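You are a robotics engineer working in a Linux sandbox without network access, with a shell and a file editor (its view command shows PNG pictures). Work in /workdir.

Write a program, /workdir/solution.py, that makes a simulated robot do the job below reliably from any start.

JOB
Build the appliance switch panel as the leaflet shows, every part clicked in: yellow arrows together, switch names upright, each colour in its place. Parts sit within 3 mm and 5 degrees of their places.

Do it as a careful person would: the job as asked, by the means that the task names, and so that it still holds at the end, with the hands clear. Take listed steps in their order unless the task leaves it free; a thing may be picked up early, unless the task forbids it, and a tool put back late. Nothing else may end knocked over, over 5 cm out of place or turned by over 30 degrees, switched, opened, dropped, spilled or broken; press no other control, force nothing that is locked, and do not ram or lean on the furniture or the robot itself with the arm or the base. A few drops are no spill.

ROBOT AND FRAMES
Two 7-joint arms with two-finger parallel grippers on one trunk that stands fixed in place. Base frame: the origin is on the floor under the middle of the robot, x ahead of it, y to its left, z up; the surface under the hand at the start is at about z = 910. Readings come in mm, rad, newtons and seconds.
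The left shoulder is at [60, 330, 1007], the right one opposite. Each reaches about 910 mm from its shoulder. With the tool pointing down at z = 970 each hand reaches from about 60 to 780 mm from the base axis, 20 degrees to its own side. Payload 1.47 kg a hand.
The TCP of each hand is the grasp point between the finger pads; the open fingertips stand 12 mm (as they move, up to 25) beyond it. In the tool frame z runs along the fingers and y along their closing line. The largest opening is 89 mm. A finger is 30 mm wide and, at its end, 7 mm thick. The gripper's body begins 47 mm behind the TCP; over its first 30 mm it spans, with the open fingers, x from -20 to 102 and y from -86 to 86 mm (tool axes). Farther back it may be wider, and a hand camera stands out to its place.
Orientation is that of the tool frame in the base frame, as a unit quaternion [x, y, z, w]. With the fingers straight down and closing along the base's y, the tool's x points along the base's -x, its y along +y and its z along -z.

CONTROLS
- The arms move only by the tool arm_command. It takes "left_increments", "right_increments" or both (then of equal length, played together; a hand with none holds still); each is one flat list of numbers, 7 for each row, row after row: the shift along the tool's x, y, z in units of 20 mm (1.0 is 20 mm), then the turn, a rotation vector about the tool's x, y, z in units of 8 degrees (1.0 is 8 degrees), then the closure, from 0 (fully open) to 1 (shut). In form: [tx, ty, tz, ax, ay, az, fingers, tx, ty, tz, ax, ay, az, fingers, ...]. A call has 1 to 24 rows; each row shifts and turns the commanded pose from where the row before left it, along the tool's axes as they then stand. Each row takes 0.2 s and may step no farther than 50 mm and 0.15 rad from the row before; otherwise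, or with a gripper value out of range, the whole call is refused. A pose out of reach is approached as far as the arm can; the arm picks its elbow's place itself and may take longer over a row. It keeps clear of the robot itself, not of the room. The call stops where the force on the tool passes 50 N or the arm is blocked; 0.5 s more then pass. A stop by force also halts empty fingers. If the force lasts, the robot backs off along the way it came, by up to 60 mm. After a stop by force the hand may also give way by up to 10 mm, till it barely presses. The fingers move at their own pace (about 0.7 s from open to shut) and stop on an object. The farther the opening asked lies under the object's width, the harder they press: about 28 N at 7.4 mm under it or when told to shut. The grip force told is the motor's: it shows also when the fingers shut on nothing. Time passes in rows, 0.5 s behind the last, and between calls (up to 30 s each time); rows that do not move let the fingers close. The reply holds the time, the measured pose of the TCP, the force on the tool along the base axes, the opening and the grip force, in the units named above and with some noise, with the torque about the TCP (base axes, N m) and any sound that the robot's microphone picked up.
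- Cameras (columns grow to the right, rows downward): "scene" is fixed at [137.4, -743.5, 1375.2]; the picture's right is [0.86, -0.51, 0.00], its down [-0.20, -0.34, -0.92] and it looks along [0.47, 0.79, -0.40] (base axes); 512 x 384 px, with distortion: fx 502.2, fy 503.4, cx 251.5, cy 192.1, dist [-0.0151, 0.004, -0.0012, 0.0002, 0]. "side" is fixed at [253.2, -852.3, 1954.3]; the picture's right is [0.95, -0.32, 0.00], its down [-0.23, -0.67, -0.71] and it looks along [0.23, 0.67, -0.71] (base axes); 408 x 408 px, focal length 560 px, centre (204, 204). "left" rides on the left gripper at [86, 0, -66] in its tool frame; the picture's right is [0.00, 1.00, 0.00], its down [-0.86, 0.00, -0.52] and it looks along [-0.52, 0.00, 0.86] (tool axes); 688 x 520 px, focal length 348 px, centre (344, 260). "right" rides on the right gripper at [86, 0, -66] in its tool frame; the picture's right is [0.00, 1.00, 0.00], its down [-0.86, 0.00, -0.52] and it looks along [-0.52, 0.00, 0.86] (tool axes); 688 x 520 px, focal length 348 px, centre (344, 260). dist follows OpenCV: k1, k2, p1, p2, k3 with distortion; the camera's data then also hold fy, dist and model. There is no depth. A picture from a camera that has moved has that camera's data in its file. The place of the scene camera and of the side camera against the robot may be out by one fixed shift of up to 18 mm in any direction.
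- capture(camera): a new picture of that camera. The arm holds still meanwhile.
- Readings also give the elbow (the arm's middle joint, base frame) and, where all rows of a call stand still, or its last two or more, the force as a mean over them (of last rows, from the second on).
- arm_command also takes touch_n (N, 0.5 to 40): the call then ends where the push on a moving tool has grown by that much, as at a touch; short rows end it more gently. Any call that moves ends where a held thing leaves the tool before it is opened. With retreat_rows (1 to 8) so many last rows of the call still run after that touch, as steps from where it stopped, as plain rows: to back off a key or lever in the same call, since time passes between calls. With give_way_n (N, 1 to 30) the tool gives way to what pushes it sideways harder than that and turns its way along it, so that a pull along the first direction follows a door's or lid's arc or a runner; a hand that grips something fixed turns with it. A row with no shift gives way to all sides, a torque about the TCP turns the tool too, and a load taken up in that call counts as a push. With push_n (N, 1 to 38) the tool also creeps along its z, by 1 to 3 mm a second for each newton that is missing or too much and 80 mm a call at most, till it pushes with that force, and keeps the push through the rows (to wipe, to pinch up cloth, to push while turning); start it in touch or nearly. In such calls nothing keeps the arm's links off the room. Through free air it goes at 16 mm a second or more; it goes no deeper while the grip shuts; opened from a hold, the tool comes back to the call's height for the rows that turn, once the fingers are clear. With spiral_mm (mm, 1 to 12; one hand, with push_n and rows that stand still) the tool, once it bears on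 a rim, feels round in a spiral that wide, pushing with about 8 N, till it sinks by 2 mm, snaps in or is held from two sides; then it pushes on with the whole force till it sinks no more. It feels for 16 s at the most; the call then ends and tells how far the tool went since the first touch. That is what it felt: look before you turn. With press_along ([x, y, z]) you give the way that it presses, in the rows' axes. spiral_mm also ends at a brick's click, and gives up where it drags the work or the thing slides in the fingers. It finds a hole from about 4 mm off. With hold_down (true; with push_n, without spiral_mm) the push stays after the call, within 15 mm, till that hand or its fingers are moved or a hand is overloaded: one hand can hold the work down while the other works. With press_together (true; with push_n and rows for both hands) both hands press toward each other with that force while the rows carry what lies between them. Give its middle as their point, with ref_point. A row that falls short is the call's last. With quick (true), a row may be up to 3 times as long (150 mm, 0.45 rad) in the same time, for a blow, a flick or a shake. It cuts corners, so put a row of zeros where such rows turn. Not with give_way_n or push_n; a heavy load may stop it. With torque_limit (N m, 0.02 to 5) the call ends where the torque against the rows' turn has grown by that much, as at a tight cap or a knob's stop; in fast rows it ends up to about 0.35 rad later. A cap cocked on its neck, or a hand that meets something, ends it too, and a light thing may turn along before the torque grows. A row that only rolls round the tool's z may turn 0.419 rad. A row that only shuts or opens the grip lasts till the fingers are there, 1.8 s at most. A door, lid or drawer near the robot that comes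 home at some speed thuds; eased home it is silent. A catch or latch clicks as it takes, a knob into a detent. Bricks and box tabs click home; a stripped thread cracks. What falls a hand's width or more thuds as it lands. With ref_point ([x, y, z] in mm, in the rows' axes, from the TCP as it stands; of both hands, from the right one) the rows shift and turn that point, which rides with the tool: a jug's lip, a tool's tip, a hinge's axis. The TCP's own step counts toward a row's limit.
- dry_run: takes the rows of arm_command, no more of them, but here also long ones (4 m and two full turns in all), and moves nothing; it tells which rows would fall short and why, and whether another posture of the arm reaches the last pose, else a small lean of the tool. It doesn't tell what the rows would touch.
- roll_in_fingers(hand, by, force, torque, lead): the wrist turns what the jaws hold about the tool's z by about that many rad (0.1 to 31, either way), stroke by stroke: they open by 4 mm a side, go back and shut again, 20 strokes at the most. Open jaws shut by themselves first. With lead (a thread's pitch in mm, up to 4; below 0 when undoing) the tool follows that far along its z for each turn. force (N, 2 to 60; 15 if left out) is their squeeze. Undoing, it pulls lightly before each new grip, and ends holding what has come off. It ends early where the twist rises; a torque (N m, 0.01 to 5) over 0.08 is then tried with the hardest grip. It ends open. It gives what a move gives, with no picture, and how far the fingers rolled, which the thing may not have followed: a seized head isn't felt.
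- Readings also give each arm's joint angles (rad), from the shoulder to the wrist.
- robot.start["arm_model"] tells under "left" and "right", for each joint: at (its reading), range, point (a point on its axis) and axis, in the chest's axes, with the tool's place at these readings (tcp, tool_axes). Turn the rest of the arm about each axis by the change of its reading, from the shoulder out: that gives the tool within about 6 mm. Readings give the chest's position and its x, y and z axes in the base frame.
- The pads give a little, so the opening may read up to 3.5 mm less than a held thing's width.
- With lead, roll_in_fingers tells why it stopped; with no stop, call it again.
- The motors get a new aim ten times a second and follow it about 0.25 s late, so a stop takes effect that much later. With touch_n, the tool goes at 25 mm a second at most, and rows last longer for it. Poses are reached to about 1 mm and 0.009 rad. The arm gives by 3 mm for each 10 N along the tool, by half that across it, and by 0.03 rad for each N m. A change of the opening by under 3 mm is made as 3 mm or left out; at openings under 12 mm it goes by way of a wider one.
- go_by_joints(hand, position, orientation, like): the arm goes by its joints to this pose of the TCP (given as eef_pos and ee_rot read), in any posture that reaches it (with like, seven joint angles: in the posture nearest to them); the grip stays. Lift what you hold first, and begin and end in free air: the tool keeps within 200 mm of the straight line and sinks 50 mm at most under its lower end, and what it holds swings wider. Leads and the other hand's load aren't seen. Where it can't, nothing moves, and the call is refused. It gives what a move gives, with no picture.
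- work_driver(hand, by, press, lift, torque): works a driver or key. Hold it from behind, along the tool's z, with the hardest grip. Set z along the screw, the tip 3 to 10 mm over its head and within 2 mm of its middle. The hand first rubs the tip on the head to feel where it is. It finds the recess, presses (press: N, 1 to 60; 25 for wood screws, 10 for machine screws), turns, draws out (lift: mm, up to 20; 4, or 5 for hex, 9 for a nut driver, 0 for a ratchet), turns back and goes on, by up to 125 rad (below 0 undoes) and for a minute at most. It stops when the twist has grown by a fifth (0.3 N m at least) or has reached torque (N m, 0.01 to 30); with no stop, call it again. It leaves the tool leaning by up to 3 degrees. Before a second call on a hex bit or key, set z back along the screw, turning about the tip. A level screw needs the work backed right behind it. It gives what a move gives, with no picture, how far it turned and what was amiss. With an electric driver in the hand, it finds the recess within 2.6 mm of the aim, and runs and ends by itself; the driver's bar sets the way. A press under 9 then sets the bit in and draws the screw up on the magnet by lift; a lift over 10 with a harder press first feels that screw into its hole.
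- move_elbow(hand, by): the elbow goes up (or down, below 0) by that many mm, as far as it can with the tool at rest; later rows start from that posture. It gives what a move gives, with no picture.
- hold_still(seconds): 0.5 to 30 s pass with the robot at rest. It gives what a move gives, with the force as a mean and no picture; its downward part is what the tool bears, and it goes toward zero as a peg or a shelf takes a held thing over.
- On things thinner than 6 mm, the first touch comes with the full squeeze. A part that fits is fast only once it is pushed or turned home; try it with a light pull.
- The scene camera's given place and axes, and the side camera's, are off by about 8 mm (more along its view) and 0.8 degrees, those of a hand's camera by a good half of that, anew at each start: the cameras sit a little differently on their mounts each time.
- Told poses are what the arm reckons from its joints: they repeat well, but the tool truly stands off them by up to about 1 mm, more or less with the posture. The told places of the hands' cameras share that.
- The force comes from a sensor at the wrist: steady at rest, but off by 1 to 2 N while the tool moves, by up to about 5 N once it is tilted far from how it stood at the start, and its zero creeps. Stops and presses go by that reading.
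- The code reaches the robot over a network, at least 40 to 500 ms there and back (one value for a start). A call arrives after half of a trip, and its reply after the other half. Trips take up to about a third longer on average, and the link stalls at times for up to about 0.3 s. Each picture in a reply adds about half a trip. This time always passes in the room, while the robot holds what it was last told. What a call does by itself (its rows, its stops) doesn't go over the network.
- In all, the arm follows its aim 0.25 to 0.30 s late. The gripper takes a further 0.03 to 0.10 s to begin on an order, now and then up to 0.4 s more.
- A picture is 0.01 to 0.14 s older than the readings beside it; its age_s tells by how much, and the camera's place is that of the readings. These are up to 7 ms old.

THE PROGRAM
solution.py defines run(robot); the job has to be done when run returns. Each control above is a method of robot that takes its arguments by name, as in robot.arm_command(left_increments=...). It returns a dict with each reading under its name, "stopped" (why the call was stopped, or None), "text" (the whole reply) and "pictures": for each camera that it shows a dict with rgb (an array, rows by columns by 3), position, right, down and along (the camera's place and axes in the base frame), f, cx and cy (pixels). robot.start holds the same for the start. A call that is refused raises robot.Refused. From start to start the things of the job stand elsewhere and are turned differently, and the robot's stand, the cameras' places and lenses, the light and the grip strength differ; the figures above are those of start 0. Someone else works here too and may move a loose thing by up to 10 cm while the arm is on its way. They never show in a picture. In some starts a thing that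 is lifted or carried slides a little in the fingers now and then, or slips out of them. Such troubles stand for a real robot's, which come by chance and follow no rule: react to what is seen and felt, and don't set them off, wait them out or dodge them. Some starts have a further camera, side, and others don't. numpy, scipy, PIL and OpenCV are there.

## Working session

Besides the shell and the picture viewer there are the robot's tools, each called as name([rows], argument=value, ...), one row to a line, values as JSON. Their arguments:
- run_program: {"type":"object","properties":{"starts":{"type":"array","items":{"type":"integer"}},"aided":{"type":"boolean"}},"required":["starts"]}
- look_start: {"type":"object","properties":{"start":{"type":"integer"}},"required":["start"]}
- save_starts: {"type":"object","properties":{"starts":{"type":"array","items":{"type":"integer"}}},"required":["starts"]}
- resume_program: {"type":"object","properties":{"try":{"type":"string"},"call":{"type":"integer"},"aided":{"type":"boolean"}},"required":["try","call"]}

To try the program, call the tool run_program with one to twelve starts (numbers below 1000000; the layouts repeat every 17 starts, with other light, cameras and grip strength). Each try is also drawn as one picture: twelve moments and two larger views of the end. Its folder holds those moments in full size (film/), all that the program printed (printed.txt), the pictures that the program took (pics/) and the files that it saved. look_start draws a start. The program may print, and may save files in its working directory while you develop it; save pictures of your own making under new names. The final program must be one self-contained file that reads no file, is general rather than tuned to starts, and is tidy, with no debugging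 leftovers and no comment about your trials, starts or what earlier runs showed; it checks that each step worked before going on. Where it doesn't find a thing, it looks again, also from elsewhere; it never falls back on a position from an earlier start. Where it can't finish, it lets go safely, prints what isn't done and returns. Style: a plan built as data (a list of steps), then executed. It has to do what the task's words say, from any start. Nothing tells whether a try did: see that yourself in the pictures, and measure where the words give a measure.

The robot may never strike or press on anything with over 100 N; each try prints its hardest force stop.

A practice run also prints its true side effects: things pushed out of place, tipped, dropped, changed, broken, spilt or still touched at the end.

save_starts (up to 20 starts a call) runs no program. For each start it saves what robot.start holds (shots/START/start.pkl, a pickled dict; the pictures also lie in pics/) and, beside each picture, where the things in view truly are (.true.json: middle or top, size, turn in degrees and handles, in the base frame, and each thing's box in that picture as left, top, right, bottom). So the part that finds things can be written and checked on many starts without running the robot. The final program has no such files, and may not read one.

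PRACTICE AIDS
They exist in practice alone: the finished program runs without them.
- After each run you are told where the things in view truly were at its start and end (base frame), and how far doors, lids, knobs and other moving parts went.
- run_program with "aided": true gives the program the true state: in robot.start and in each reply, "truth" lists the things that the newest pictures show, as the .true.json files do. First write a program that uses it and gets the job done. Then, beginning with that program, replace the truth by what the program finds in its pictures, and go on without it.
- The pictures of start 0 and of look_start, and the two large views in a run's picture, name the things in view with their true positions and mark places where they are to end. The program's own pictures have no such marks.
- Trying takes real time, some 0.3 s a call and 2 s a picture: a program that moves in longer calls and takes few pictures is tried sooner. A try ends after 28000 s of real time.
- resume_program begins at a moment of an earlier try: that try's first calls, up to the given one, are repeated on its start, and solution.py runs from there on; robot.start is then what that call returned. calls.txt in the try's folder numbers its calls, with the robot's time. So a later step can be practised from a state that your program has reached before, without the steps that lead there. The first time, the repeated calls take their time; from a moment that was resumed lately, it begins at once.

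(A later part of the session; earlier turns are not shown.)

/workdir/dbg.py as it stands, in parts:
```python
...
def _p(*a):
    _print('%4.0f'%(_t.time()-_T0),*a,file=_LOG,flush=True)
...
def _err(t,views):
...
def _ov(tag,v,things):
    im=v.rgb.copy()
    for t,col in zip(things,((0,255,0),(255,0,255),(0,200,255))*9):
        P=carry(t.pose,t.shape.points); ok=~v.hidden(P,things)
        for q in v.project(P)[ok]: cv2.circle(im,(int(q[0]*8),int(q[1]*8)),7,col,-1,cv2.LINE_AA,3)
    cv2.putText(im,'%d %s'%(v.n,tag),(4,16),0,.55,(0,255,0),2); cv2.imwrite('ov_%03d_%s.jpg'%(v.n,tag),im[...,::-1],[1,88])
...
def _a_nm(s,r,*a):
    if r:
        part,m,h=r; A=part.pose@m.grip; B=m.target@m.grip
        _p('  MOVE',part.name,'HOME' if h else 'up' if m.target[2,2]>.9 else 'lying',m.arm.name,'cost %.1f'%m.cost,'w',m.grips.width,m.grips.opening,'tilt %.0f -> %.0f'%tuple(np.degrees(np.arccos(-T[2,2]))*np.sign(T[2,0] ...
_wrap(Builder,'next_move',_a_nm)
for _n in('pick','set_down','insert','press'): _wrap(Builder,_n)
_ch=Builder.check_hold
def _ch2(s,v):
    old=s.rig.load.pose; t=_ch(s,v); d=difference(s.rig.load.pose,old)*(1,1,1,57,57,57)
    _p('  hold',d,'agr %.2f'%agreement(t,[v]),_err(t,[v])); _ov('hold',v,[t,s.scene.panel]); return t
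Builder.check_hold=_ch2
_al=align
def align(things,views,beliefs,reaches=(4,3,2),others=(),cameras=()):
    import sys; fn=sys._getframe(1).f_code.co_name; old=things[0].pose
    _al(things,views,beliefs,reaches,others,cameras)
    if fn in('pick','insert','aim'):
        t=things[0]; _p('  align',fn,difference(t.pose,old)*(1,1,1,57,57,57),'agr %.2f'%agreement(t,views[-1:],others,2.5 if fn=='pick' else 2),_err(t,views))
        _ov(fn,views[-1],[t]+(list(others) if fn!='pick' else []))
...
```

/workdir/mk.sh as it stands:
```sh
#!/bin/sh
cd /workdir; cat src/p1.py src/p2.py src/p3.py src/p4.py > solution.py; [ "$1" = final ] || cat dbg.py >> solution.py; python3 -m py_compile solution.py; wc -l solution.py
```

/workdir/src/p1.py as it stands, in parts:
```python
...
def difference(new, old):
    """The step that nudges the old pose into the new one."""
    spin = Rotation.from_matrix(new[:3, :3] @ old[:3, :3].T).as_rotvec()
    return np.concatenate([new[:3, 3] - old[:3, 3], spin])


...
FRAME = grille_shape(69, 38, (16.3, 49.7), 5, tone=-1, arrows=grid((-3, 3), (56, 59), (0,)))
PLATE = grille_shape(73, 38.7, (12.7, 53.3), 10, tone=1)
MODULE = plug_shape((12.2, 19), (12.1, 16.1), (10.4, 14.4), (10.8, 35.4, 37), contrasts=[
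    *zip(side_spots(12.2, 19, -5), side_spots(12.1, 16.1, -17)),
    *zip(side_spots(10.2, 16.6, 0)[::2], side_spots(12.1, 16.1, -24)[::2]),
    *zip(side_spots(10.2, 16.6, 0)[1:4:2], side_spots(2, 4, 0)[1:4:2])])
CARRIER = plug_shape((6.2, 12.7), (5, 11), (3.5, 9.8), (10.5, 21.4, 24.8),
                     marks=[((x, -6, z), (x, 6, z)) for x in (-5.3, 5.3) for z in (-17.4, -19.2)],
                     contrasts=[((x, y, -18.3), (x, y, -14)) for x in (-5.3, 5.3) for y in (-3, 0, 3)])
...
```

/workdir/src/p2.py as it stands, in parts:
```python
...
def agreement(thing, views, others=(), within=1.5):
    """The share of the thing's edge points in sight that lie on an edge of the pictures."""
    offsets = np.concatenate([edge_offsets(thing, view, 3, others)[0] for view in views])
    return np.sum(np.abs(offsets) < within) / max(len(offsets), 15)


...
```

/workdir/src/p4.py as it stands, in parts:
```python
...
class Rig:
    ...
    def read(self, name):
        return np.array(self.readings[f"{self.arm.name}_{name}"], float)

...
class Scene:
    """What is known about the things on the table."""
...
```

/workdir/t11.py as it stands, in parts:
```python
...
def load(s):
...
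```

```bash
        self.rows(steps, push_n=force, press_along=(way @ axes).tolist(), **guards)

    def push_until_click(self, forces, way):
        for force in forces:
            if not self.clicked:
                self.push(force, way, 5)

    def ease(self, way):
        """Takes the force off after a push."""
        for _ in range(3):
            self.push(1, way, 5)
            if abs(dot(self.read("force"), way)) < 5:
                break

    def fingers(self, opening):
        if opening != self.asked[self.arm]:
            self.asked[self.arm] = opening
            self.load = None if opening else self.load
            self.rows(np.zeros((2, 6)))

    def travel(self, target, things):
        """Goes by the joints to a pose in free air, on a way that keeps clear of the things."""
        angles, strain = self.arm.postures(target[None])
        route = strain[0] < np.inf and joint_route(self.arm, self.read("joint angles"), angles[0],
                                                   float(self.read("opening")), things, self.load)
        if not route:
            raise Setback("there is no free way for the arm")
        for start, end in zip(route, route[1:]):
            for angles in np.linspace(start, end, 2 + int(np.abs(end - start)[:6].max()))[1:]:
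                at = self.arm.links(angles)[2]
                if self.call("go_by_joints", hand=self.arm.name, position=at[:3, 3].tolist(), like=angles.tolist(),
                             orientation=Rotation.from_matrix(at[:3, :3]).as_quat().tolist())["stopped"]:
                    raise Setback("the arm was stopped on its way")

    def turning(self, tools):
        """How far the tool has to turn to get to each pose, from 0 to 4 for a half turn."""
        return 3 - np.einsum("nij,ij->n", tools[:, :3, :3], self.tool[:3, :3])

    def use(self, arm, things):
        if arm is not self.arm:
            self.travel(self.arm.rest, things)
            self.arm = arm

    def look(self):
        picture = self.call("capture", camera=self.arm.name)["pictures"][self.arm.name]
        return View(picture, self.cameras[self.arm], self.tool, float(self.read("opening")))


# ------------------------------------------------------------------------------------ the table

# Where the left camera surveys from: its place, and the hand's turn and tilt. The right one mirrors it.
SURVEY = [(420, 200, 1210, 180, 31), (560, 420, 1190, 180, 31), (730, 420, 1190, 180, 31),
          (730, 230, 1190, 180, 31), (730, 40, 1190, 180, 31), (560, 40, 1190, 180, 31),
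          (560, 230, 1190, 180, 31), (540, 290, 1170, 270, 8), (540, 100, 1170, 90, 8), (520, 150, 1220, 10, -22)]
NEAR_SURVEY = [(490, 100, 1180, 180, 3), (490, 350, 1180, 180, 3)]   # where parts are set down
UNEXPLORED = Thing(Shape([block((330, 900), 700, (0, 120)), block((800, 1100), 700, (0, 280))]), shift(z=TABLE))
USUAL_HEIGHTS = {FRAME: TABLE + 28, PLATE: TABLE + 33}
BOARD_PLACES = {FRAME: (-210, -40), PLATE: (215, -40)}


def heading(at):
    return np.degrees(np.arctan2(at[1, 0], at[0, 0]))


def level(at, height):
    return shift(*at[:2, 3], height) @ turn(Z, heading(at))


class Scene:
    """What is known about the things on the table."""

    def __init__(self, rig):
        self.rig = rig
        self.panel = None   # the box with all that is clicked into it
        self.fixtures, self.loose = [], []
        self.spots = []   # bare places on the table

    def things(self, but=None):
        if self.panel is None:
            return [TABLE_TOP, UNEXPLORED]
        return [TABLE_TOP, *self.fixtures, *self.cover(but)]

    def cover(self, but=None):
        """The things that may hide another one."""
        return [thing for thing in (self.panel, *self.loose) if thing is not but]

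    def survey(self, wanted, again):
        """Looks the table over and finds the panel and the parts of the wanted shapes."""
        rig, views, stations = self.rig, [], NEAR_SURVEY * again + SURVEY
        aside = shift(*RANDOM.uniform(-25, 5, 2) * again)
        for arm in sorted(ARMS, key=lambda arm: arm is not rig.arm):
            rig.use(arm, self.things())
            rig.fingers(WIDE_OPEN)
            for x, y, z, yaw, tilt in stations:
                lens = aside @ shift(x, y * arm.side, z) @ turn(Z, yaw * arm.side) @ turn(Y, tilt) @ DOWNWARD
                rig.travel(lens @ shift(*-LENS[:3, 3]), self.things())
                views.append(rig.look())
            learn_wood(rig.cameras[arm], views[-len(SURVEY):])
        self.interpret(views, wanted)

    def interpret(self, views, wanted):
        panel, sheets = self.find_panel_and_sheets(views, [shape for shape in (FRAME, PLATE) if shape in wanted])
        if not self.fixtures:
            self.fixtures = [self.find_board(views, sheets, panel), self.find_leaflet(views, panel)]
        known, middle = [panel, self.fixtures[1], *sheets], self.fixtures[0].pose[1, 3]
        area = (230, 860), (middle - 570, middle + 620)
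        for shape in (MODULE, CARRIER):
            known += find_parts(shape, wanted.count(shape), views, known, area)
        self.panel, self.loose = panel, known[2:]
        for part in self.loose[len(sheets):]:
            self.read_name(part, views)
        spots = grid((315, 345, 375), np.arange(-360, 361, 40), (TABLE,))
        bare = foreignness(views, [], (spots[:, None] + grid((-30, 0, 30), (-30, 0, 30), (0,))).reshape(-1, 3))
        self.spots = spots[bare.reshape(len(spots), -1).mean(1) < -0.2]

    def find_panel_and_sheets(self, views, shapes):
        """Finds the large things; the first time, that also shows how the cameras sit on their mounts."""
        overhead = [view for view in views if view.told[2, 2] < -0.98 and view.told[0, 3] < 650]
        if self.panel is None:
            panel = find_large(BOX, overhead, shift(z=TABLE + 94), np.arange(0, 90, 6))
            face_arrow(panel, views, [0, 90, 180, 270])
        else:
            area = [(place - 120, place + 120) for place in self.panel.pose[:2, 3]]
            stance = pose(self.panel.pose[:3, :3], (0, 0, self.panel.pose[2, 3]))
            panel = find_large(self.panel.shape, overhead, stance, np.arange(-30, 31, 5), area, 6)
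        sheets = [find_large(shape, overhead, shift(z=USUAL_HEIGHTS[shape]), np.arange(0, 180, 6)) for shape in shapes]
        for sheet in sheets:
            sheet.pose = level(sheet.pose, USUAL_HEIGHTS[sheet.shape])
        beliefs = [stiffness(5, 3)] + [stiffness((5, 5, 0.5), (0.2, 0.2, 3))] * len(sheets)
        align([panel, *sheets], views, beliefs, (14, 12, 10, 8, 6, 4, 3, 3),
              cameras=list(self.rig.cameras.values()) if self.panel is None else [])
        for view in views:
            view.maps.clear()
        if agreement(panel, views) < 0.6:
            raise Setback("the box is not seen clearly")
        for sheet in sheets:
            for height in (TABLE + 24, TABLE + 12, TABLE + 40, panel.pose[2, 3] + 12):
                if agreement(sheet, views, [panel]) < 0.7:
                    trial = find_large(sheet.shape, overhead, shift(z=height), np.arange(0, 180, 6), leans=6)
                    align([trial], views, [stiffness(8, 8)], (8, 6, 4, 3, 3), [panel])
                    sheet.pose = max(sheet, trial, key=lambda one: agreement(one, views, [panel])).pose
            sheet.name = "grid frame" if sheet.shape is FRAME else "face plate"
        return panel, [sheet for sheet in sheets if agreement(sheet, views, [panel]) > 0.55]

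    @staticmethod
    def find_board(views, sheets, panel):
        """The parts board, starting from the frame and the plate that lie on its rails."""
        if not sheets:
            raise Setback("the parts board is not seen")
        trials = []
        for sheet in sheets:
            at = level(sheet.pose, TABLE + 9) @ turn(Z, 180 * (sheet.pose[0, 1] < 0))
            trials.append(Thing(BOARD, at @ shift(*np.negative(BOARD_PLACES[sheet.shape]))))
            align(trials[-1:], views, [stiffness((1, 1, 0.1), (0.01, 0.01, 0.3))], (4, 3), [panel, *sheets])
        return max(trials, key=lambda trial: agreement(trial, views, [panel, *sheets], 2))

    @staticmethod
    def find_leaflet(views, panel):
        facing = [view for view in views if view.told[0, 3] > 650 or view.told[0, 2] > 0.3]
        leaflet = find_large(LEAFLET, facing, shift(z=TABLE) @ turn(X, 63.3), np.arange(-110, -69, 2),
                             ((700, 950), (-300, 300)), 6)
        align([leaflet], facing, [stiffness((10, 10, 0.5), (0.5, 0.5, 3))], (12, 8, 5, 3), [panel])
        return leaflet

    def search_panel(self, shape):
        """Looks for a small part that has fallen onto the panel."""
        panel, middle = self.panel, self.panel.pose[:3, 3]
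        panel.views = []
        for _ in range(3):
            self.look_at(panel, middle, 220)
        part, score = find_small(shape, panel.views, near(middle, 78, middle[2] + np.array([0, 11])), [panel])
        if score > 0.6 and agreement(part, panel.views, [panel]) > 0.7:
            self.loose.append(part)

    def read_name(self, part, views):
        """Reads from the pictures which part it is and which way round; tells whether they show it well."""
        if part.shape is FRAME:
            return face_arrow(part, views, [0, 180], [self.panel])
        reader = {MODULE: read_face, CARRIER: read_colour}.get(part.shape)
        return reader is None or reader(part, views, self.cover(part))

    def look_at(self, thing, point, distance):
        """Takes a close picture of a thing: of its front if that is still unread, and from a new side."""
        rig = self.rig
        for farther in (1, 1.3, 1.6):
            tools, sights = viewpoints(point, distance * farther, self.things(thing))
            costs = crowding(tools, gripper_blocks(WIDE_OPEN), [thing], 18) + RANDOM.uniform(0, 0.1, len(tools))
            costs += 0.6 * (1 - sights[:, 2]) + 1.5 * (not thing.sure) * (1 - np.minimum(sights @ thing.pose[:3, 2], 0.8))
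            for view in thing.views:
                costs += 6 * np.maximum(sights @ unit(view.pose[:3, 3] - point) - 0.65, 0)
            costs = np.array([costs + effort(arm, tools, 30, self.things())
                              + (0.08 * rig.turning(tools) if arm is rig.arm else 0.45) for arm in ARMS])
            if np.isfinite(costs).any():
                arm, best = np.unravel_index(costs.argmin(), costs.shape)
                rig.use(ARMS[arm], self.things())
                rig.travel(tools[best], self.things())
                rig.fingers(WIDE_OPEN)
                thing.views.append(rig.look())
                return
        raise Setback("there is no place to look from")

    def inspect(self, part):
        """Measures where a part lies, and reads its name, in close pictures from two sides."""
        small, cover = part.shape in SIDE_GRIPS, self.cover(part)
        while len(part.views) < 2:
            self.look_at(part, part.middle, 165 if small else 230)
        align([part], part.views, [stiffness(2, 4) if small else stiffness(2, 1)], (6, 4, 3, 2), cover)
        if small:
            lowest = carry(part.pose, part.shape.corners)[:, 2].min()
            places = near(part.middle, 12) if lowest < TABLE + 20 else near(part.middle, 12, (lowest,))
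            found = find_small(part.shape, part.views, places, cover)[0]
            if agreement(found, part.views, cover) > agreement(part, part.views, cover) + 0.04:
                part.sure &= dot(found.pose[:3, 2], part.pose[:3, 2]) > 0.9
                part.pose = found.pose @ turn(Z, 180 * (dot(found.pose[:3, 1], part.pose[:3, 1]) < 0))
        if agreement(part, part.views, cover) < 0.6:
            raise Setback(f"the {part.name or 'part'} is not where it was")
        part.sure |= self.read_name(part, part.views)

    def inspect_box(self):
        """Measures the empty box and reads its arrow in close pictures."""
        box = self.panel
        while len(box.views) < 2 or not box.sure:
            if len(box.views) > 4:
                raise Setback("the box's arrow is not seen")
            self.look_at(box, box.pose[:3, 3], 210)
            align([box], box.views, [stiffness(2, 1)], (6, 4, 3, 2))
            box.sure = face_arrow(box, box.views, [0, 90, 180, 270])
        if agreement(box, box.views) < 0.6:
            raise Setback("the box is not where it was")

    def track_panel(self, view, held):
        """Follows the panel, which gives a little as parts are pressed into it."""
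        steps = np.arange(-9, 10, 3)
        guesses = chain(self.panel.pose, pose(place=grid(steps, steps, (0,))), turn(Z, np.arange(-4, 5, 2)))
        if refit(self.panel, guesses, view, stiffness((1, 1, 0.3), (0.15, 0.15, 0.5)), [held]) < 0.6:
            raise Setback("the panel is not where it was")

    def free_places(self, part, attitude):
        """Poses in which a part can be set down on the bare table, and a cost for each."""
        others = [*self.fixtures, *self.cover(part)]
        room = gaps(pose(place=self.spots), np.array([block(1, 1, (5, 6))]), others, 150).min(1)
        costs = np.maximum(110 - room, 0) / 60 + np.abs(np.abs(self.spots[:, 1]) - 160) / 600
        costs[room < 45] = np.inf
        chosen = []
        while len(chosen) < 5 and np.isfinite(costs).any():
            chosen.append((self.spots[costs.argmin()], costs.min()))
            costs[length(self.spots - chosen[-1][0]) < 100] = np.inf
        if not chosen:
            raise Setback("there is no free place on the table")
        spots, costs = map(np.array, zip(*chosen))
        poses = chain(pose(place=spots), resting(part.shape, turn(Z, np.arange(0, 360, 20)) @ attitude))
        return poses, np.repeat(costs, len(poses) // len(spots)) + RANDOM.uniform(0, 0.05, len(poses))

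    def table_moves(self, part, at, attitudes, sorts):
        """The moves that bring a part from a pose onto the bare table, with the first sort of grip that can."""
        targets = [self.free_places(part, attitude) for attitude in attitudes]
        for grips in sorts:
            found = [move for places, costs in targets
                     for move in moves(at, places, grips, self.things(part), target_costs=costs)]
            if found:
                return sorted(found, key=lambda move: move.cost)
        return []

    def rough_move(self, part):
        """A move that brings a part out of a tight place onto the bare table, lying as it does."""
        attitude = pose(part.pose[:3, :3])
        found = [move for grips in rough_grips(part) for move in self.table_moves(part, part.pose, [attitude], [grips])[:1]]
        return min(found, key=lambda move: move.cost, default=None)


# -------------------------------------------------------------------------------------- the job

@dataclass(eq=False)
class Step:
    name: str
    shape: Shape
    seat: tuple   # where the part's front ends up, from the middle of the box's rim
    aim: float = 0   # how far along x beside its seat the part enters, clear of the wall or its neighbour
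    snug: float = 0   # how far along x it is then pushed, to line it up against them

    @property
    def yaws(self):
        """The ways round that the part may go in."""
        return [0] if self.shape is FRAME or "switch" in self.name else [0, 180]


PLAN = [
    Step("grid frame", FRAME, (0, 0, 0)),
    Step("red switch", MODULE, (-25, 33, 11), 1, -1.8),
    Step("blue switch", MODULE, (0, 33, 11), 1, -1.8),
    Step("black switch", MODULE, (25, 33, 11), 0.4),
    Step("fuse module", MODULE, (-25, -33, 11), 1, -1.8),
    Step("fuse module", MODULE, (0, -33, 11), 1, -1.8),
    Step("fuse module", MODULE, (25, -33, 11), 0.4),
    Step("face plate", PLATE, (0, 0, 10)),
    Step("brown fuse carrier", CARRIER, (-25, -33, 22)),
    Step("black fuse carrier", CARRIER, (0, -33, 22)),
    Step("red fuse carrier", CARRIER, (25, -33, 22)),
]

# How far above its seat a part enters its opening, and how far above it is clear of its neighbours.
ENTRY = {FRAME: 5, MODULE: 26, PLATE: 11, CARRIER: 14}
CLEAR = {FRAME: 5, MODULE: 37, PLATE: 15, CARRIER: 14}
HOVER = 20
STANDING, LYING = np.eye(4)[None], turn(Y, [90, -90])
RUB = np.diff([(i / 8 * np.cos(0.75 * i), i / 8 * np.sin(0.75 * i), 0) for i in range(25)], axis=0)   # a small spiral
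MOST_SETBACKS, MOST_ROUNDS = 10, 24


def best_pair(found, onward, count):
    """Of so many moves to different targets, the one that is easiest together with the move onward."""
    totals = {}
    for move in found:
        target = tuple(move.target.ravel().round(1))
        if len(totals) < count and target not in totals:
            totals[target] = [(move.cost + then.cost, move) for then in onward(move.target)[:1]]
    return min(sum(totals.values(), []), key=lambda pair: pair[0], default=(0, None))[1]


class Builder:
    def __init__(self, robot):
        self.rig = Rig(robot)
        self.scene = Scene(self.rig)
        self.undone = list(PLAN)
        self.origin = None   # the part in the hand, where it was picked up, and with which grips

    def work(self):
        """Takes the steps of the plan in their order, and looks again after each setback."""
        for setbacks in range(MOST_SETBACKS + 1):
            try:
                self.let_go()
                self.scene.survey([step.shape for step in self.undone], again=setbacks > 0)
                while self.undone:
                    self.install(self.undone[0])
            except Setback as setback:
                print(f"Setback: {setback}.")
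            if not self.undone:
                break
        try:
            self.let_go()
            self.rig.travel(self.rig.arm.rest, self.scene.things())
        except Setback as setback:
            print(f"The hand did not get to its rest: {setback}.")

    def install(self, step):
        """Brings one part to its seat, by way of the table if it has to be gripped anew."""
        if step.shape is FRAME:
            self.scene.inspect_box()
        for _ in range(MOST_ROUNDS):
            part = self.likeliest(step)
            if len(part.views) < 2:
                self.scene.inspect(part)
                continue
            part, move, homing = self.next_move(part, step)
            if not self.pick(part, move):
                self.done(part, step)
            elif homing:
                self.insert(part, step, move)
            else:
                self.set_down(part, move.target)
            if step not in self.undone:
                return
        raise Setback(f"the {step.name} does not go in")

    def done(self, part, step):
        self.scene.loose.remove(part)
        self.scene.panel.shape = joined(self.scene.panel.shape, part.shape, np.array(step.seat))
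        self.undone.remove(step)
        print(f"The {step.name} is clicked in.")

    def likeliest(self, step):
        """The loose part that is most likely to be the one that a step needs."""
        def candidates():
            return [part for part in self.scene.loose
                    if part.shape is step.shape and (part.name == step.name or not part.sure)]

        if not candidates() and step.shape in SIDE_GRIPS:
            self.scene.search_panel(step.shape)
        if not candidates():
            raise Setback(f"the {step.name} is not to be seen")
        return max(candidates(), key=lambda part: (part.name == step.name, not part.name,
                                                   round(part.pose[2, 2]), -part.middle[0]))

    def next_move(self, part, step):
        """The best move for a part: home, else upright onto the table, else down on its side in a handier
        way, else just out into the open; failing that, a move that gets a neighbour out of its way.

        Gives the part to be moved, the move and whether it goes home.
        """
        scene, sorts = self.scene, SIDE_GRIPS.get(part.shape)
        seats = scene.panel.pose @ shift(*step.seat) @ turn(Z, step.yaws)

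        def home(at):
            return moves(at, seats, HOME_GRIPS[part.shape], scene.things(part), CLEAR[part.shape] + HOVER, homing=True)

        found = home(part.pose) if part.sure and part.pose[2, 2] > 0.8 else []
        if found:
            return part, found[0], True
        if sorts:
            move = best_pair(scene.table_moves(part, part.pose, STANDING, sorts[:3]), home, 16)
            if not move:
                found = scene.table_moves(part, part.pose, LYING, sorts)
                move = best_pair(found[::len(found) // 40 + 1],
                                 lambda at: scene.table_moves(part, at, STANDING, sorts[:1]), 12)
            move = move or scene.rough_move(part)
            if move:
                return part, move, False
        others = [other for other in scene.loose if other is not part and other.shape in SIDE_GRIPS
                  and gaps(other.pose[None], other.shape.blocks, [part], 60).min() < 60]
        for other in sorted(others, key=lambda other: length(other.middle - part.middle)):
            scene.inspect(other)
            found = scene.table_moves(other, other.pose, LYING, SIDE_GRIPS[other.shape])
            move = found[0] if found else scene.rough_move(other)
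            if move:
                return other, move, False
        raise Setback(f"no grip on the {step.name} is free")

    def pick(self, part, move):
        """Grips a part and lifts it. Gives False if it turns out to be fast in the panel."""
        rig, scene, grips = self.rig, self.scene, move.grips
        rig.use(move.arm, scene.things())
        rig.fingers(grips.opening)
        rig.travel(shift(z=PICK_LIFT) @ part.pose @ move.grip, scene.things())
        view, cover = rig.look(), scene.cover(part)
        belief = stiffness(1, 2) if part.shape in SIDE_GRIPS else stiffness(1, 0.5)
        align([part], [*part.views, view], [belief], (4, 3, 2), cover)
        if agreement(part, [view], cover, 2.5) < 0.45:
            raise Setback(f"the {part.name or 'part'} is no longer there")
        tool, part.views = part.pose @ move.grip, []
        rig.settle(shift(z=PICK_LIFT - 10) @ tool, 1, 2)
        if not rig.feel(tool, 6, 1.5):
            raise Setback("the fingers met something")
        rig.settle(tool, 0.8, 2)
        rig.fingers(0)
        if not (grips.width - 5 if grips.square else 9) < rig.read("opening") < grips.width + 5:
            rig.fingers(grips.opening)
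            raise Setback("the fingers did not close on the part")
        rig.load, self.origin = Thing(part.shape, inverse(rig.tool) @ part.pose), (part, part.pose, grips)
        if length(part.middle[:2] - scene.panel.pose[:2, 3]) < 50 and not rig.feel(shift(z=8) @ tool, 6, 3):
            rig.line(tool)
            rig.fingers(grips.opening)
            rig.rise(PICK_LIFT)
            return False
        rig.load.pose = inverse(move.grip)
        rig.rise(PICK_LIFT)
        return True

    def check_hold(self, view):
        """Finds how the part sits in the fingers now; gives it as a thing in the room."""
        load, tool = self.rig.load, self.rig.tool
        held, pads = Thing(load.shape, tool @ load.pose), shift(z=fingertip(view.opening) - 5)
        swings = np.arange(-30, 31, 5) * (1 if load.shape in SIDE_GRIPS else 0.5)
        guesses = chain(tool @ pads, pose(place=grid(np.arange(-9, 10, 1.5), (0,), np.arange(-3, 13, 1.5))),
                        turn(Y, swings), inverse(pads) @ load.pose)
        refit(held, guesses, view, stiffness((1, 0.4, 0.5), (0.5, 1.5, 0.5), tool[:3, :3]))
        load.pose = inverse(tool) @ held.pose
        return held

    def set_down(self, part, target):
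        """Sets the part in the hand down at a pose, lets go and takes a picture of it."""
        rig, things, grips = self.rig, self.scene.things(part), self.origin[2]
        planned = target @ inverse(rig.load.pose)
        rig.travel(shift(z=PICK_LIFT) @ planned, things)
        if grips.square:
            self.check_hold(rig.look())
        tool = target @ inverse(rig.load.pose)
        if np.isinf(crowding(tool[None], grips.gripper, things, 0) + effort(rig.arm, tool[None], 0, things))[0]:
            lowest = [carry(at, part.shape.corners)[:, 2].min() for at in (target, planned @ rig.load.pose)]
            tool = shift(z=lowest[0] - lowest[1]) @ planned
        rig.line(shift(z=12) @ tool, 15)
        rig.feel(shift(z=-8) @ tool, 2.5, 11)
        part.pose, part.sure = rig.tool @ rig.load.pose, part.sure and grips.square
        rig.fingers(grips.opening)
        rig.rise(PICK_LIFT)
        part.views = [rig.look()]

    def insert(self, part, step, move):
        """Sets the part in the hand into its seat and presses it home."""
        rig, panel, held = self.rig, self.scene.panel, self.rig.load
        seat, down, rig.clicked = inverse(panel.pose) @ move.target, -panel.pose[:3, 2], False
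        rig.travel(shift(z=CLEAR[step.shape] + HOVER) @ move.target @ move.grip, self.scene.things(part))
        try:
            self.lower(step, seat)
            if step.shape is not PLATE and not rig.clicked:
                rig.push(8, down, 6, step.snug * panel.pose[:3, 0] / 6)
                rig.push_until_click((15, 22, 28, 33), down)
            rig.ease(down)
            rig.fingers(move.grips.width + 7)
        except Slip:
            print(f"The {step.name} left the fingers over its seat.")
        part.pose = rig.tool @ held.pose
        try:
            rig.rise(30)
            if not rig.clicked:
                self.press(part, step)
        finally:
            if rig.clicked:
                self.done(part, step)

    def lower(self, step, seat):
        """Lowers the part in the hand until it rests in its opening; the plate only until it touches."""
        rig, panel, shape = self.rig, self.scene.panel, step.shape

        def tool_at(height):
            return panel.pose @ shift(step.aim, 0, height) @ seat @ inverse(rig.load.pose)

        def above(height):
            return not rig.clicked and (inverse(panel.pose @ seat) @ rig.tool @ rig.load.pose)[2, 3] > height

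        for _ in range(3):
            view = rig.look()
            self.scene.track_panel(view, self.check_hold(view))
            along, down = panel.pose[:3, 0], -panel.pose[:3, 2]
            rig.settle(tool_at(CLEAR[shape] + 4), 0.5)
            rig.push(5, down, min(CLEAR[shape] // 2 + 8, 24))
            if shape is PLATE:
                return
            if above(ENTRY[shape] - 2):
                rig.push(10, down, 2, spiral_mm=4)
            for side in (1.5, -3):
                if above(5):
                    rig.push(5, down, 10, side * along / 10)
            if not above(min(ENTRY[shape] - 1.5, 5)):
                return
            rig.ease(down)
            rig.line(tool_at(CLEAR[shape] + HOVER), 10)
        raise Setback(f"the {step.name} does not find its opening")

    def press(self, part, step):
        """Presses a part that lies in its seat with the tips of the closed fingers, rubbing it in if it is caught."""
        rig, panel = self.rig, self.scene.panel
        spot = panel.pose @ shift(*step.seat) @ shift(y=12.5 * ("switch" in step.name))
        leans = np.array([0, -10, 10, -20, 20])
        tools = chain(spot, turn(Y, leans), turn(Z, [0, 180]), DOWNWARD, shift(z=-fingertip(0)))
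        leans = np.repeat(np.abs(leans), 2)
        tools[:, 2, 3] += 15 * np.sin(np.radians(leans))
        tool = tools[np.argmin(effort(rig.arm, tools, 45, [TABLE_TOP]) + leans / 10 + 0.1 * rig.turning(tools))]
        down = -panel.pose[:3, 2]

        def height():
            return dot(tool[:3, 3] - rig.tool[:3, 3], down)

        rig.fingers(0)
        rig.travel(shift(z=45) @ tool, self.scene.things())
        if rig.feel(shift(z=16) @ tool, 5, 2):
            rig.push(6, down, 14)
            for way in (RUB, -RUB):
                if height() > 3.2 and not rig.clicked:
                    rig.push(5, down, len(way), way)
                    rig.push(6, down, 8, -way.sum(0) / 8)
            if -3 < height() < 4:
                rig.push_until_click((18, 27, 33, 38, 38), down)
                if not rig.clicked:
                    rig.line(pose(place=2.5 * down) @ rig.tool, 0.5)
            part.pose = panel.pose @ shift(*step.seat) @ shift(z=max(height(), 0))
            rig.ease(down)
        rig.rise(35)

    def let_go(self):
        """Puts back what the hand holds, and lifts the hand clear."""
        rig = self.rig
        if rig.tool[2, 3] < TABLE + 190:
            rig.rise(40)
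        if rig.load:
            self.set_down(*self.origin[:2])


def run(robot):
    builder = Builder(robot)
    builder.work()
    if builder.undone:
        print("Not done: " + ", ".join(step.name for step in builder.undone) + ".")
    else:
        print("The panel is built.")
E
python3 - <<'E'
s=open('/workdir/t11.py').read()
s=s.replace("sc.survey([])","sc.survey([],False)")
s=s.replace("sort.index(True) or '' if any(sort) else ''","sort.index(True) or '' if any(sort) else 'ROUGH' if not h else ''")
s=s.replace("p.pose=m.target; p.views","p.pose=m.target if m.grips.square else shift(*m.target[:2,3],910)@resting(p.shape,(turn(Z,heading(m.target@m.grip))@turn(Y,90))[None])[0]; p.views")
s=s.replace("    sc.panel,sc.fixtures,sc.loose=","""    if s==1:
        t=[t for t in th if t.name=='brown fuse carrier'][0]; t.pose=shift(619,281,943.8)@turn(Z,169)
    sc.panel,sc.fixtures,sc.loose=""")
open('/workdir/t11.py','w').write(s)
E
export OMP_NUM_THREADS=1 OPENBLAS_NUM_THREADS=1; (python3 t11.py 0 1 2 4 5 > v/t11a.txt 2>&1 &); python3 t11.py 10 11 13 15 3 > v/t11b.txt 2>&1; sleep 15; cat v/t11a.txt v/t11b.txt
```

```text
0 t39 266 grif: | reds: lU(52>-38 c1.1) | blus: rL(61>60 c2.0) lU(52>-38 c0.9) | blas: lL(8>8 c1.2) lU(-37>52 c0.9) | fusm: rU(46>-38 c0.9) | fusm: rL(35>45 c1.3) lU(52>-38 c0.9) | fusm: rU(59>-30 c1.5) | facp: | brof: lL(59>38 c3.1) lU(60>-30 c3.0) | blaf: lU(52>-30 c2.8) | redf: lU2(61>-30 c3.0)
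1 t38 214 grif: lH(-6>-6 c1.4) | reds: lL(24>23 c0.7) rU(52>-38 c0.8) rH(-12>-12 c1.3) | blus: lL(31>30 c0.9) rU(52>-38 c0.8) | blas: lU(-22>52 c1.6) | fusm: rU(52>-38 c1.1) | fusm: rL(8>8 c0.7) rU(52>-38 c0.8) | fusm: rU(-30>60 c2.1) | facp: | brof: | blaf: lL(23>22 c2.8) lU(60>-30 c2.7) | redf: lU(54>-30 c3.4)
2 t32 231 grif: | reds: lL(43>53 c1.1) lU(-30>60 c1.0) | blus: rL3(16>15 c0.5) lU(-38>52 c1.0) | blas: lU(53>-38 c0.8) | fusm: | fusm: rU(-30>60 c1.5) | fusm: rL(26>45 c0.9) rU(-30>60 c1.0) | facp: | brof: lU(53>-30 c2.9) | blaf: lU(64>-15 c2.3) | redf: lU(56>-30 c3.1)
4 t30 237 grif: | reds: lU1(53>-38 c1.9) | blus: | blas: lU(-23>68 c3.1) | fusm: rL(24>23 c0.9) lU(52>-38 c0.9) | fusm: rL(15>15 c1.2) rU(52>-38 c0.9) | fusm: lL(7>8 c1.0) rU(52>-38 c0.8) | facp: | brof: lLROUGH(0>0 c3.5) rL(0>0 c2.2) lU(60>-30 c2.9) | blaf: lL(20>15 c2.8) rU(60>-30 c2.7) | redf: lU(49>-30 c2.6)
5 t33 261 grif: | reds: lU(-21>68 c1.9) | blus: lU(52>-38 c0.8) | blas: rU(43>-38 c0.7) | fusm: rL(8>8 c0.7) lU(52>-38 c0.8) | fusm: rL(-22>-23 c0.8) lU(-30>60 c1.0) | fusm: rL3(14>30 c0.6) lU(52>-38 c0.8) | facp: | brof: lU(-13>68 c2.7) | blaf: lLROUGH(-15>-15 c2.0) rL(-15>-15 c2.5) lU(60>-30 c2.7) | redf: lL3(-21>-38 c2.6) lU(60>-30 c2.8)
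10 t35 239 grif: | reds: lU(-38>52 c1.2) | blus: lU(-23>68 c3.2) | blas: lL(-23>-23 c0.9) rU(-37>52 c1.3) | fusm: rU(59>-30 c1.2) | fusm: rU(53>-38 c1.1) | fusm: rU(-38>52 c1.4) | facp: | brof: lL(2>-8 c2.9) lU(60>-30 c2.8) | blaf: lL(-37>-37 c3.2) lU(60>-30 c2.8) | redf: lU(52>-30 c2.6)
11 t41 272 grif: | reds: lU(52>-38 c0.8) | blus: lL3(1>0 c0.4) rU(52>-38 c1.0) | blas: lU(53>-38 c0.8) | fusm: rU(52>-38 c0.9) | fusm: lL3(7>8 c1.3) rU(60>-30 c0.8) | fusm: rL(23>23 c0.9) lU(-30>60 c1.0) | facp: | brof: lL(-7>0 c2.0) lU(60>-30 c3.0) | blaf: lLROUGH(0>0 c2.8) rU(60>-30 c2.7) | redf: lL(10>-8 c2.5) rU(60>-30 c2.7)
13 t37 211 grif: | reds: lU(42>-38 c0.6) | blus: lL(0>0 c0.9) rU(52>-38 c0.8) | blas: lL(8>8 c1.8) rU(52>-38 c0.8) | fusm: rL(18>0 c0.7) lU(52>-38 c0.8) | fusm: lL1(7>8 c1.9) lU(52>-38 c0.8) | fusm: lU(22>-45 c2.9) | facp: | brof: lL(-31>-23 c2.8) lU(60>-30 c2.7) | blaf: lL3(-0>0 c1.5) lU(60>-30 c2.7) | redf: lU(63>-15 c2.1)
15 t30 222 grif: | reds: lL(27>15 c0.9) lU(52>-38 c0.8) | blus: rL(-23>-23 c0.7) rU(52>-38 c0.8) | blas: lU(53>-38 c1.0) | fusm: | fusm: rU(-22>68 c1.1) | fusm: lLROUGH(22>22 c3.3) lU(-22>68 c1.5) | facp: | brof: lU(64>-23 c2.5) | blaf: lL(30>37 c3.2) lU(60>-30 c2.7) | redf: lL(-11>0 c2.8) lU(60>-30 c2.7)
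3 t28 238 grif: | reds: lU(-38>52 c1.2) | blus: lL(32>38 c1.0) rU(52>-38 c0.9) | blas: lU(-30>60 c1.4) | fusm: lL(-1>0 c0.7) lU(52>-38 c0.9) | fusm: rU(61>-38 c1.0) | fusm: rL(-23>-23 c0.9) lU(52>-38 c0.9) | facp: | brof: lL3(10>30 c2.8) rU(60>-30 c2.8) | blaf: lL(-4>0 c2.2) rU(60>-30 c2.9) | redf: lU(65>-15 c1.8)
```

```bash
cd /workdir; python3 - <<'E'
s=open('dbg.py').read()
s=s.replace("""    old=s.rig.load.pose; t=_ch(s,v); d=""","""    old=s.rig.load.pose; _PICS[v.n]['hold']=([FRAME,PLATE,MODULE,CARRIER].index(s.rig.load.shape),old); t=_ch(s,v); d=""")
s=s.replace("_al=align\n","""_tp=Scene.track_panel
def _tp2(s,v,held):
    old=s.panel.pose; _PICS[v.n]['panel']=(old,len(s.panel.shape.blocks),held.pose)
    try: _tp(s,v,held)
    finally:
        t=s.panel; _p('  panel',difference(t.pose,old)*(1,1,1,57,57,57),'agr %.2f'%agreement(t,[v],[held],2),_err(t,[v])); _ov('hold',v,[held,t])
Scene.track_panel=_tp2
_al=align
""")
s=s.replace("fn in('pick','insert','aim')","fn in('pick',)")
s=s.replace("_ov('hold',v,[t,s.scene.panel]); return t","_ov('hold',v,[t]); return t")
s=s.replace("for _n in('pick','set_down','insert','press')","for _n in('pick','set_down','insert','press','let_go')")
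s=s.replace("'w',m.grips.width,m.grips.opening,","'w %.0f/%.0f'%(m.grips.width,m.grips.opening),'' if m.grips.square else 'ROUGH',")
open('dbg.py','w').write(s)
E
./mk.sh
```

```text
1690 solution.py
```

run_program(starts=[38,37,35], aided=true)

```text
start 38: the program ran to its end; ended at 2382 s after 1444 calls; force stops 0; side effects: none; picture: runs/019_start38/film.png
truly, at the start (base frame, mm): back box block middle [536.0, 87.0, 961.0], turned 1.0 degrees; grid frame middle [529.0, 310.0, 935.0], turned -93.0 degrees; red switch module middle [701.0, 349.0, 931.0], turned -4.0 degrees; blue switch module middle [655.0, 243.0, 939.0], turned -93.0 degrees; black switch module middle [686.0, 290.0, 931.0], turned 48.0 degrees; fuse module middle [681.0, -13.0, 931.0], turned -22.0 degrees; fuse module middle [686.0, 178.0, 931.0], turned 134.0 degrees; fuse module middle [659.0, -169.0, 931.0], turned 172.0 degrees; face plate middle [505.0, -114.0, 938.0], turned -93.0 degrees; brown fuse carrier middle [584.0, 472.0, 917.0], turned -29.0 degrees; black fuse carrier middle [691.0, 499.0, 917.0], turned -172.0 degrees; red fuse carrier middle [575.0, 524.0, 917.0], turned 63.0 degrees; switch parts board middle [557.0, 99.0, 921.0], turned -93.0 degrees
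truly, at the end (base frame, mm): back box block middle [519.0, 86.0, 961.0], turned 5.0 degrees; grid frame middle [519.0, 86.0, 1002.0], turned 5.0 degrees; red switch module middle [491.0, 117.0, 998.0], turned 5.0 degrees; blue switch module middle [516.0, 119.0, 998.0], turned 5.0 degrees; black switch module middle [313.0, -169.0, 930.0], turned 80.0 degrees; fuse module middle [681.0, -14.0, 931.0], turned -22.0 degrees; fuse module middle [315.0, 160.0, 922.0], turned -59.0 degrees; fuse module middle [659.0, -170.0, 931.0], turned 172.0 degrees; face plate middle [505.0, -114.0, 938.0], turned -93.0 degrees; brown fuse carrier middle [584.0, 472.0, 917.0], turned -29.0 degrees; black fuse carrier middle [691.0, 499.0, 917.0], turned -172.0 degrees; red fuse carrier middle [575.0, 524.0, 917.0], turned 63.0 degrees
[83] The grid frame is clicked in.
[170] The red switch is clicked in.
[215] The blue switch is clicked in.
[281] Setback: the black switch does not find its opening.
[397] Setback: the black switch does not find its opening.
[511] Setback: the black switch does not find its opening.
[626] Setback: the black switch does not find its opening.
[743] Setback: the black switch does not find its opening.
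[857] Setback: the black switch does not find its opening.
[973] Setback: the black switch does not find its opening.
[1087] Setback: the black switch does not find its opening.
[1202] Setback: the black switch does not find its opening.
[1319] Setback: the black switch does not find its opening.
[1433] Setback: the black switch does not find its opening.
[1444] Not done: black switch, fuse module, fuse module, fuse module, face plate, brown fuse carrier, black fuse carrier, red fuse carrier.
calls [1444, 380] real 3123

start 37: the program ran to its end; ended at 2203 s after 1319 calls; force stops 0; side effects: none; picture: runs/019_start37/film.png
truly, at the start (base frame, mm): back box block middle [456.0, 22.0, 960.0], turned -3.0 degrees; grid frame middle [521.0, 257.0, 935.0], turned -88.0 degrees; red switch module middle [652.0, 437.0, 922.0], turned 83.0 degrees; blue switch module middle [717.0, 84.0, 928.0], turned 3.0 degrees; black switch module middle [676.0, 215.0, 931.0], turned 50.0 degrees; fuse module middle [653.0, 38.0, 931.0], turned -14.0 degrees; fuse module middle [703.0, -157.0, 931.0], turned 120.0 degrees; fuse module middle [661.0, -321.0, 928.0], turned -88.0 degrees; face plate middle [537.0, -168.0, 938.0], turned -88.0 degrees; brown fuse carrier middle [507.0, 420.0, 921.0], turned 90.0 degrees; black fuse carrier middle [661.0, 362.0, 926.0], turned -144.0 degrees; red fuse carrier middle [600.0, 443.0, 917.0], turned -54.0 degrees; switch parts board middle [569.0, 48.0, 921.0], turned -88.0 degrees
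truly, at the end (base frame, mm): back box block middle [459.0, 22.0, 960.0], turned -2.0 degrees; grid frame middle [458.0, 22.0, 1000.0], turned -2.0 degrees; red switch module middle [434.0, 56.0, 996.0], turned -2.0 degrees; blue switch module middle [459.0, 55.0, 997.0], turned -2.0 degrees; black switch module middle [484.0, 54.0, 999.0], turned -2.0 degrees; fuse module middle [316.0, -201.0, 922.0], turned -140.0 degrees; fuse module middle [704.0, -158.0, 931.0], turned 120.0 degrees; fuse module middle [313.0, 239.0, 928.0], turned -120.0 degrees; face plate middle [538.0, -168.0, 938.0], turned -88.0 degrees; brown fuse carrier middle [507.0, 421.0, 921.0], turned 91.0 degrees; black fuse carrier middle [661.0, 362.0, 926.0], turned -144.0 degrees; red fuse carrier middle [600.0, 443.0, 917.0], turned -54.0 degrees
[95] The grid frame is clicked in.
[146] The red switch is clicked in.
[263] Setback: the blue switch does not find its opening.
[375] The blue switch is clicked in.
[460] Setback: there is no place to look from.
[599] Setback: the black switch is not to be seen.
[689] Setback: the black switch is not to be seen.
[773] Setback: the black switch is not to be seen.
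[864] Setback: the black switch is not to be seen.
[953] Setback: the black switch is not to be seen.
[1042] Setback: the black switch is not to be seen.
[1131] Setback: the black switch is not to be seen.
[1226] Setback: the black switch is not to be seen.
[1316] Setback: the black switch is not to be seen.
[1319] Not done: black switch, fuse module, fuse module, fuse module, face plate, brown fuse carrier, black fuse carrier, red fuse carrier.
calls [1319, 402] real 2590

start 35: the program ran to its end; ended at 2236 s after 1114 calls; force stops 0; side effects: none; picture: runs/019_start35/film.png
truly, at the start (base frame, mm): back box block middle [601.0, -66.0, 961.0], turned -89.0 degrees; grid frame middle [572.0, 144.0, 935.0], turned -89.0 degrees; red switch module middle [751.0, 351.0, 922.0], turned 136.0 degrees; blue switch module middle [713.0, 113.0, 931.0], turned 95.0 degrees; black switch module middle [762.0, 36.0, 928.0], turned 1.0 degrees; fuse module middle [749.0, -199.0, 931.0], turned 17.0 degrees; fuse module middle [705.0, -258.0, 931.0], turned -101.0 degrees; fuse module middle [661.0, -415.0, 931.0], turned -20.0 degrees; face plate middle [581.0, -281.0, 938.0], turned -89.0 degrees; brown fuse carrier middle [619.0, 281.0, 931.0], turned 169.0 degrees; black fuse carrier middle [728.0, 232.0, 926.0], turned -32.0 degrees; red fuse carrier middle [611.0, 377.0, 917.0], turned 121.0 degrees; switch parts board middle [616.0, -66.0, 921.0], turned -89.0 degrees
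truly, at the end (base frame, mm): back box block middle [602.0, -67.0, 961.0], turned -89.0 degrees; grid frame middle [602.0, -67.0, 1002.0], turned -89.0 degrees; red switch module middle [635.0, -41.0, 998.0], turned -89.0 degrees; blue switch module middle [635.0, -66.0, 1000.0], turned -89.0 degrees; black switch module middle [763.0, 37.0, 928.0], turned 1.0 degrees; fuse module middle [749.0, -199.0, 931.0], turned 17.0 degrees; fuse module middle [705.0, -258.0, 931.0], turned -101.0 degrees; fuse module middle [662.0, -415.0, 931.0], turned -20.0 degrees; face plate middle [581.0, -281.0, 938.0], turned -89.0 degrees; brown fuse carrier middle [619.0, 281.0, 931.0], turned 169.0 degrees; black fuse carrier middle [729.0, 232.0, 926.0], turned -32.0 degrees; red fuse carrier middle [611.0, 377.0, 917.0], turned 121.0 degrees
[83] The grid frame is clicked in.
[158] The red switch is clicked in.
[175] Setback: the part slipped out of the fingers.
[330] Setback: there is no place to look from.
[400] Setback: the part is not where it was.
[467] Setback: the part is not where it was.
[536] Setback: the part is not where it was.
[636] Setback: the blue switch is not to be seen.
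[731] Setback: the blue switch is not to be seen.
[829] Setback: the blue switch is not to be seen.
[922] Setback: the blue switch is not to be seen.
[1021] Setback: the blue switch is not to be seen.
[1112] Setback: the blue switch is not to be seen.
[1114] Not done: blue switch, black switch, fuse module, fuse module, fuse module, face plate, brown fuse carrier, black fuse carrier, red fuse carrier.
calls [1114, 365] real 2476
```

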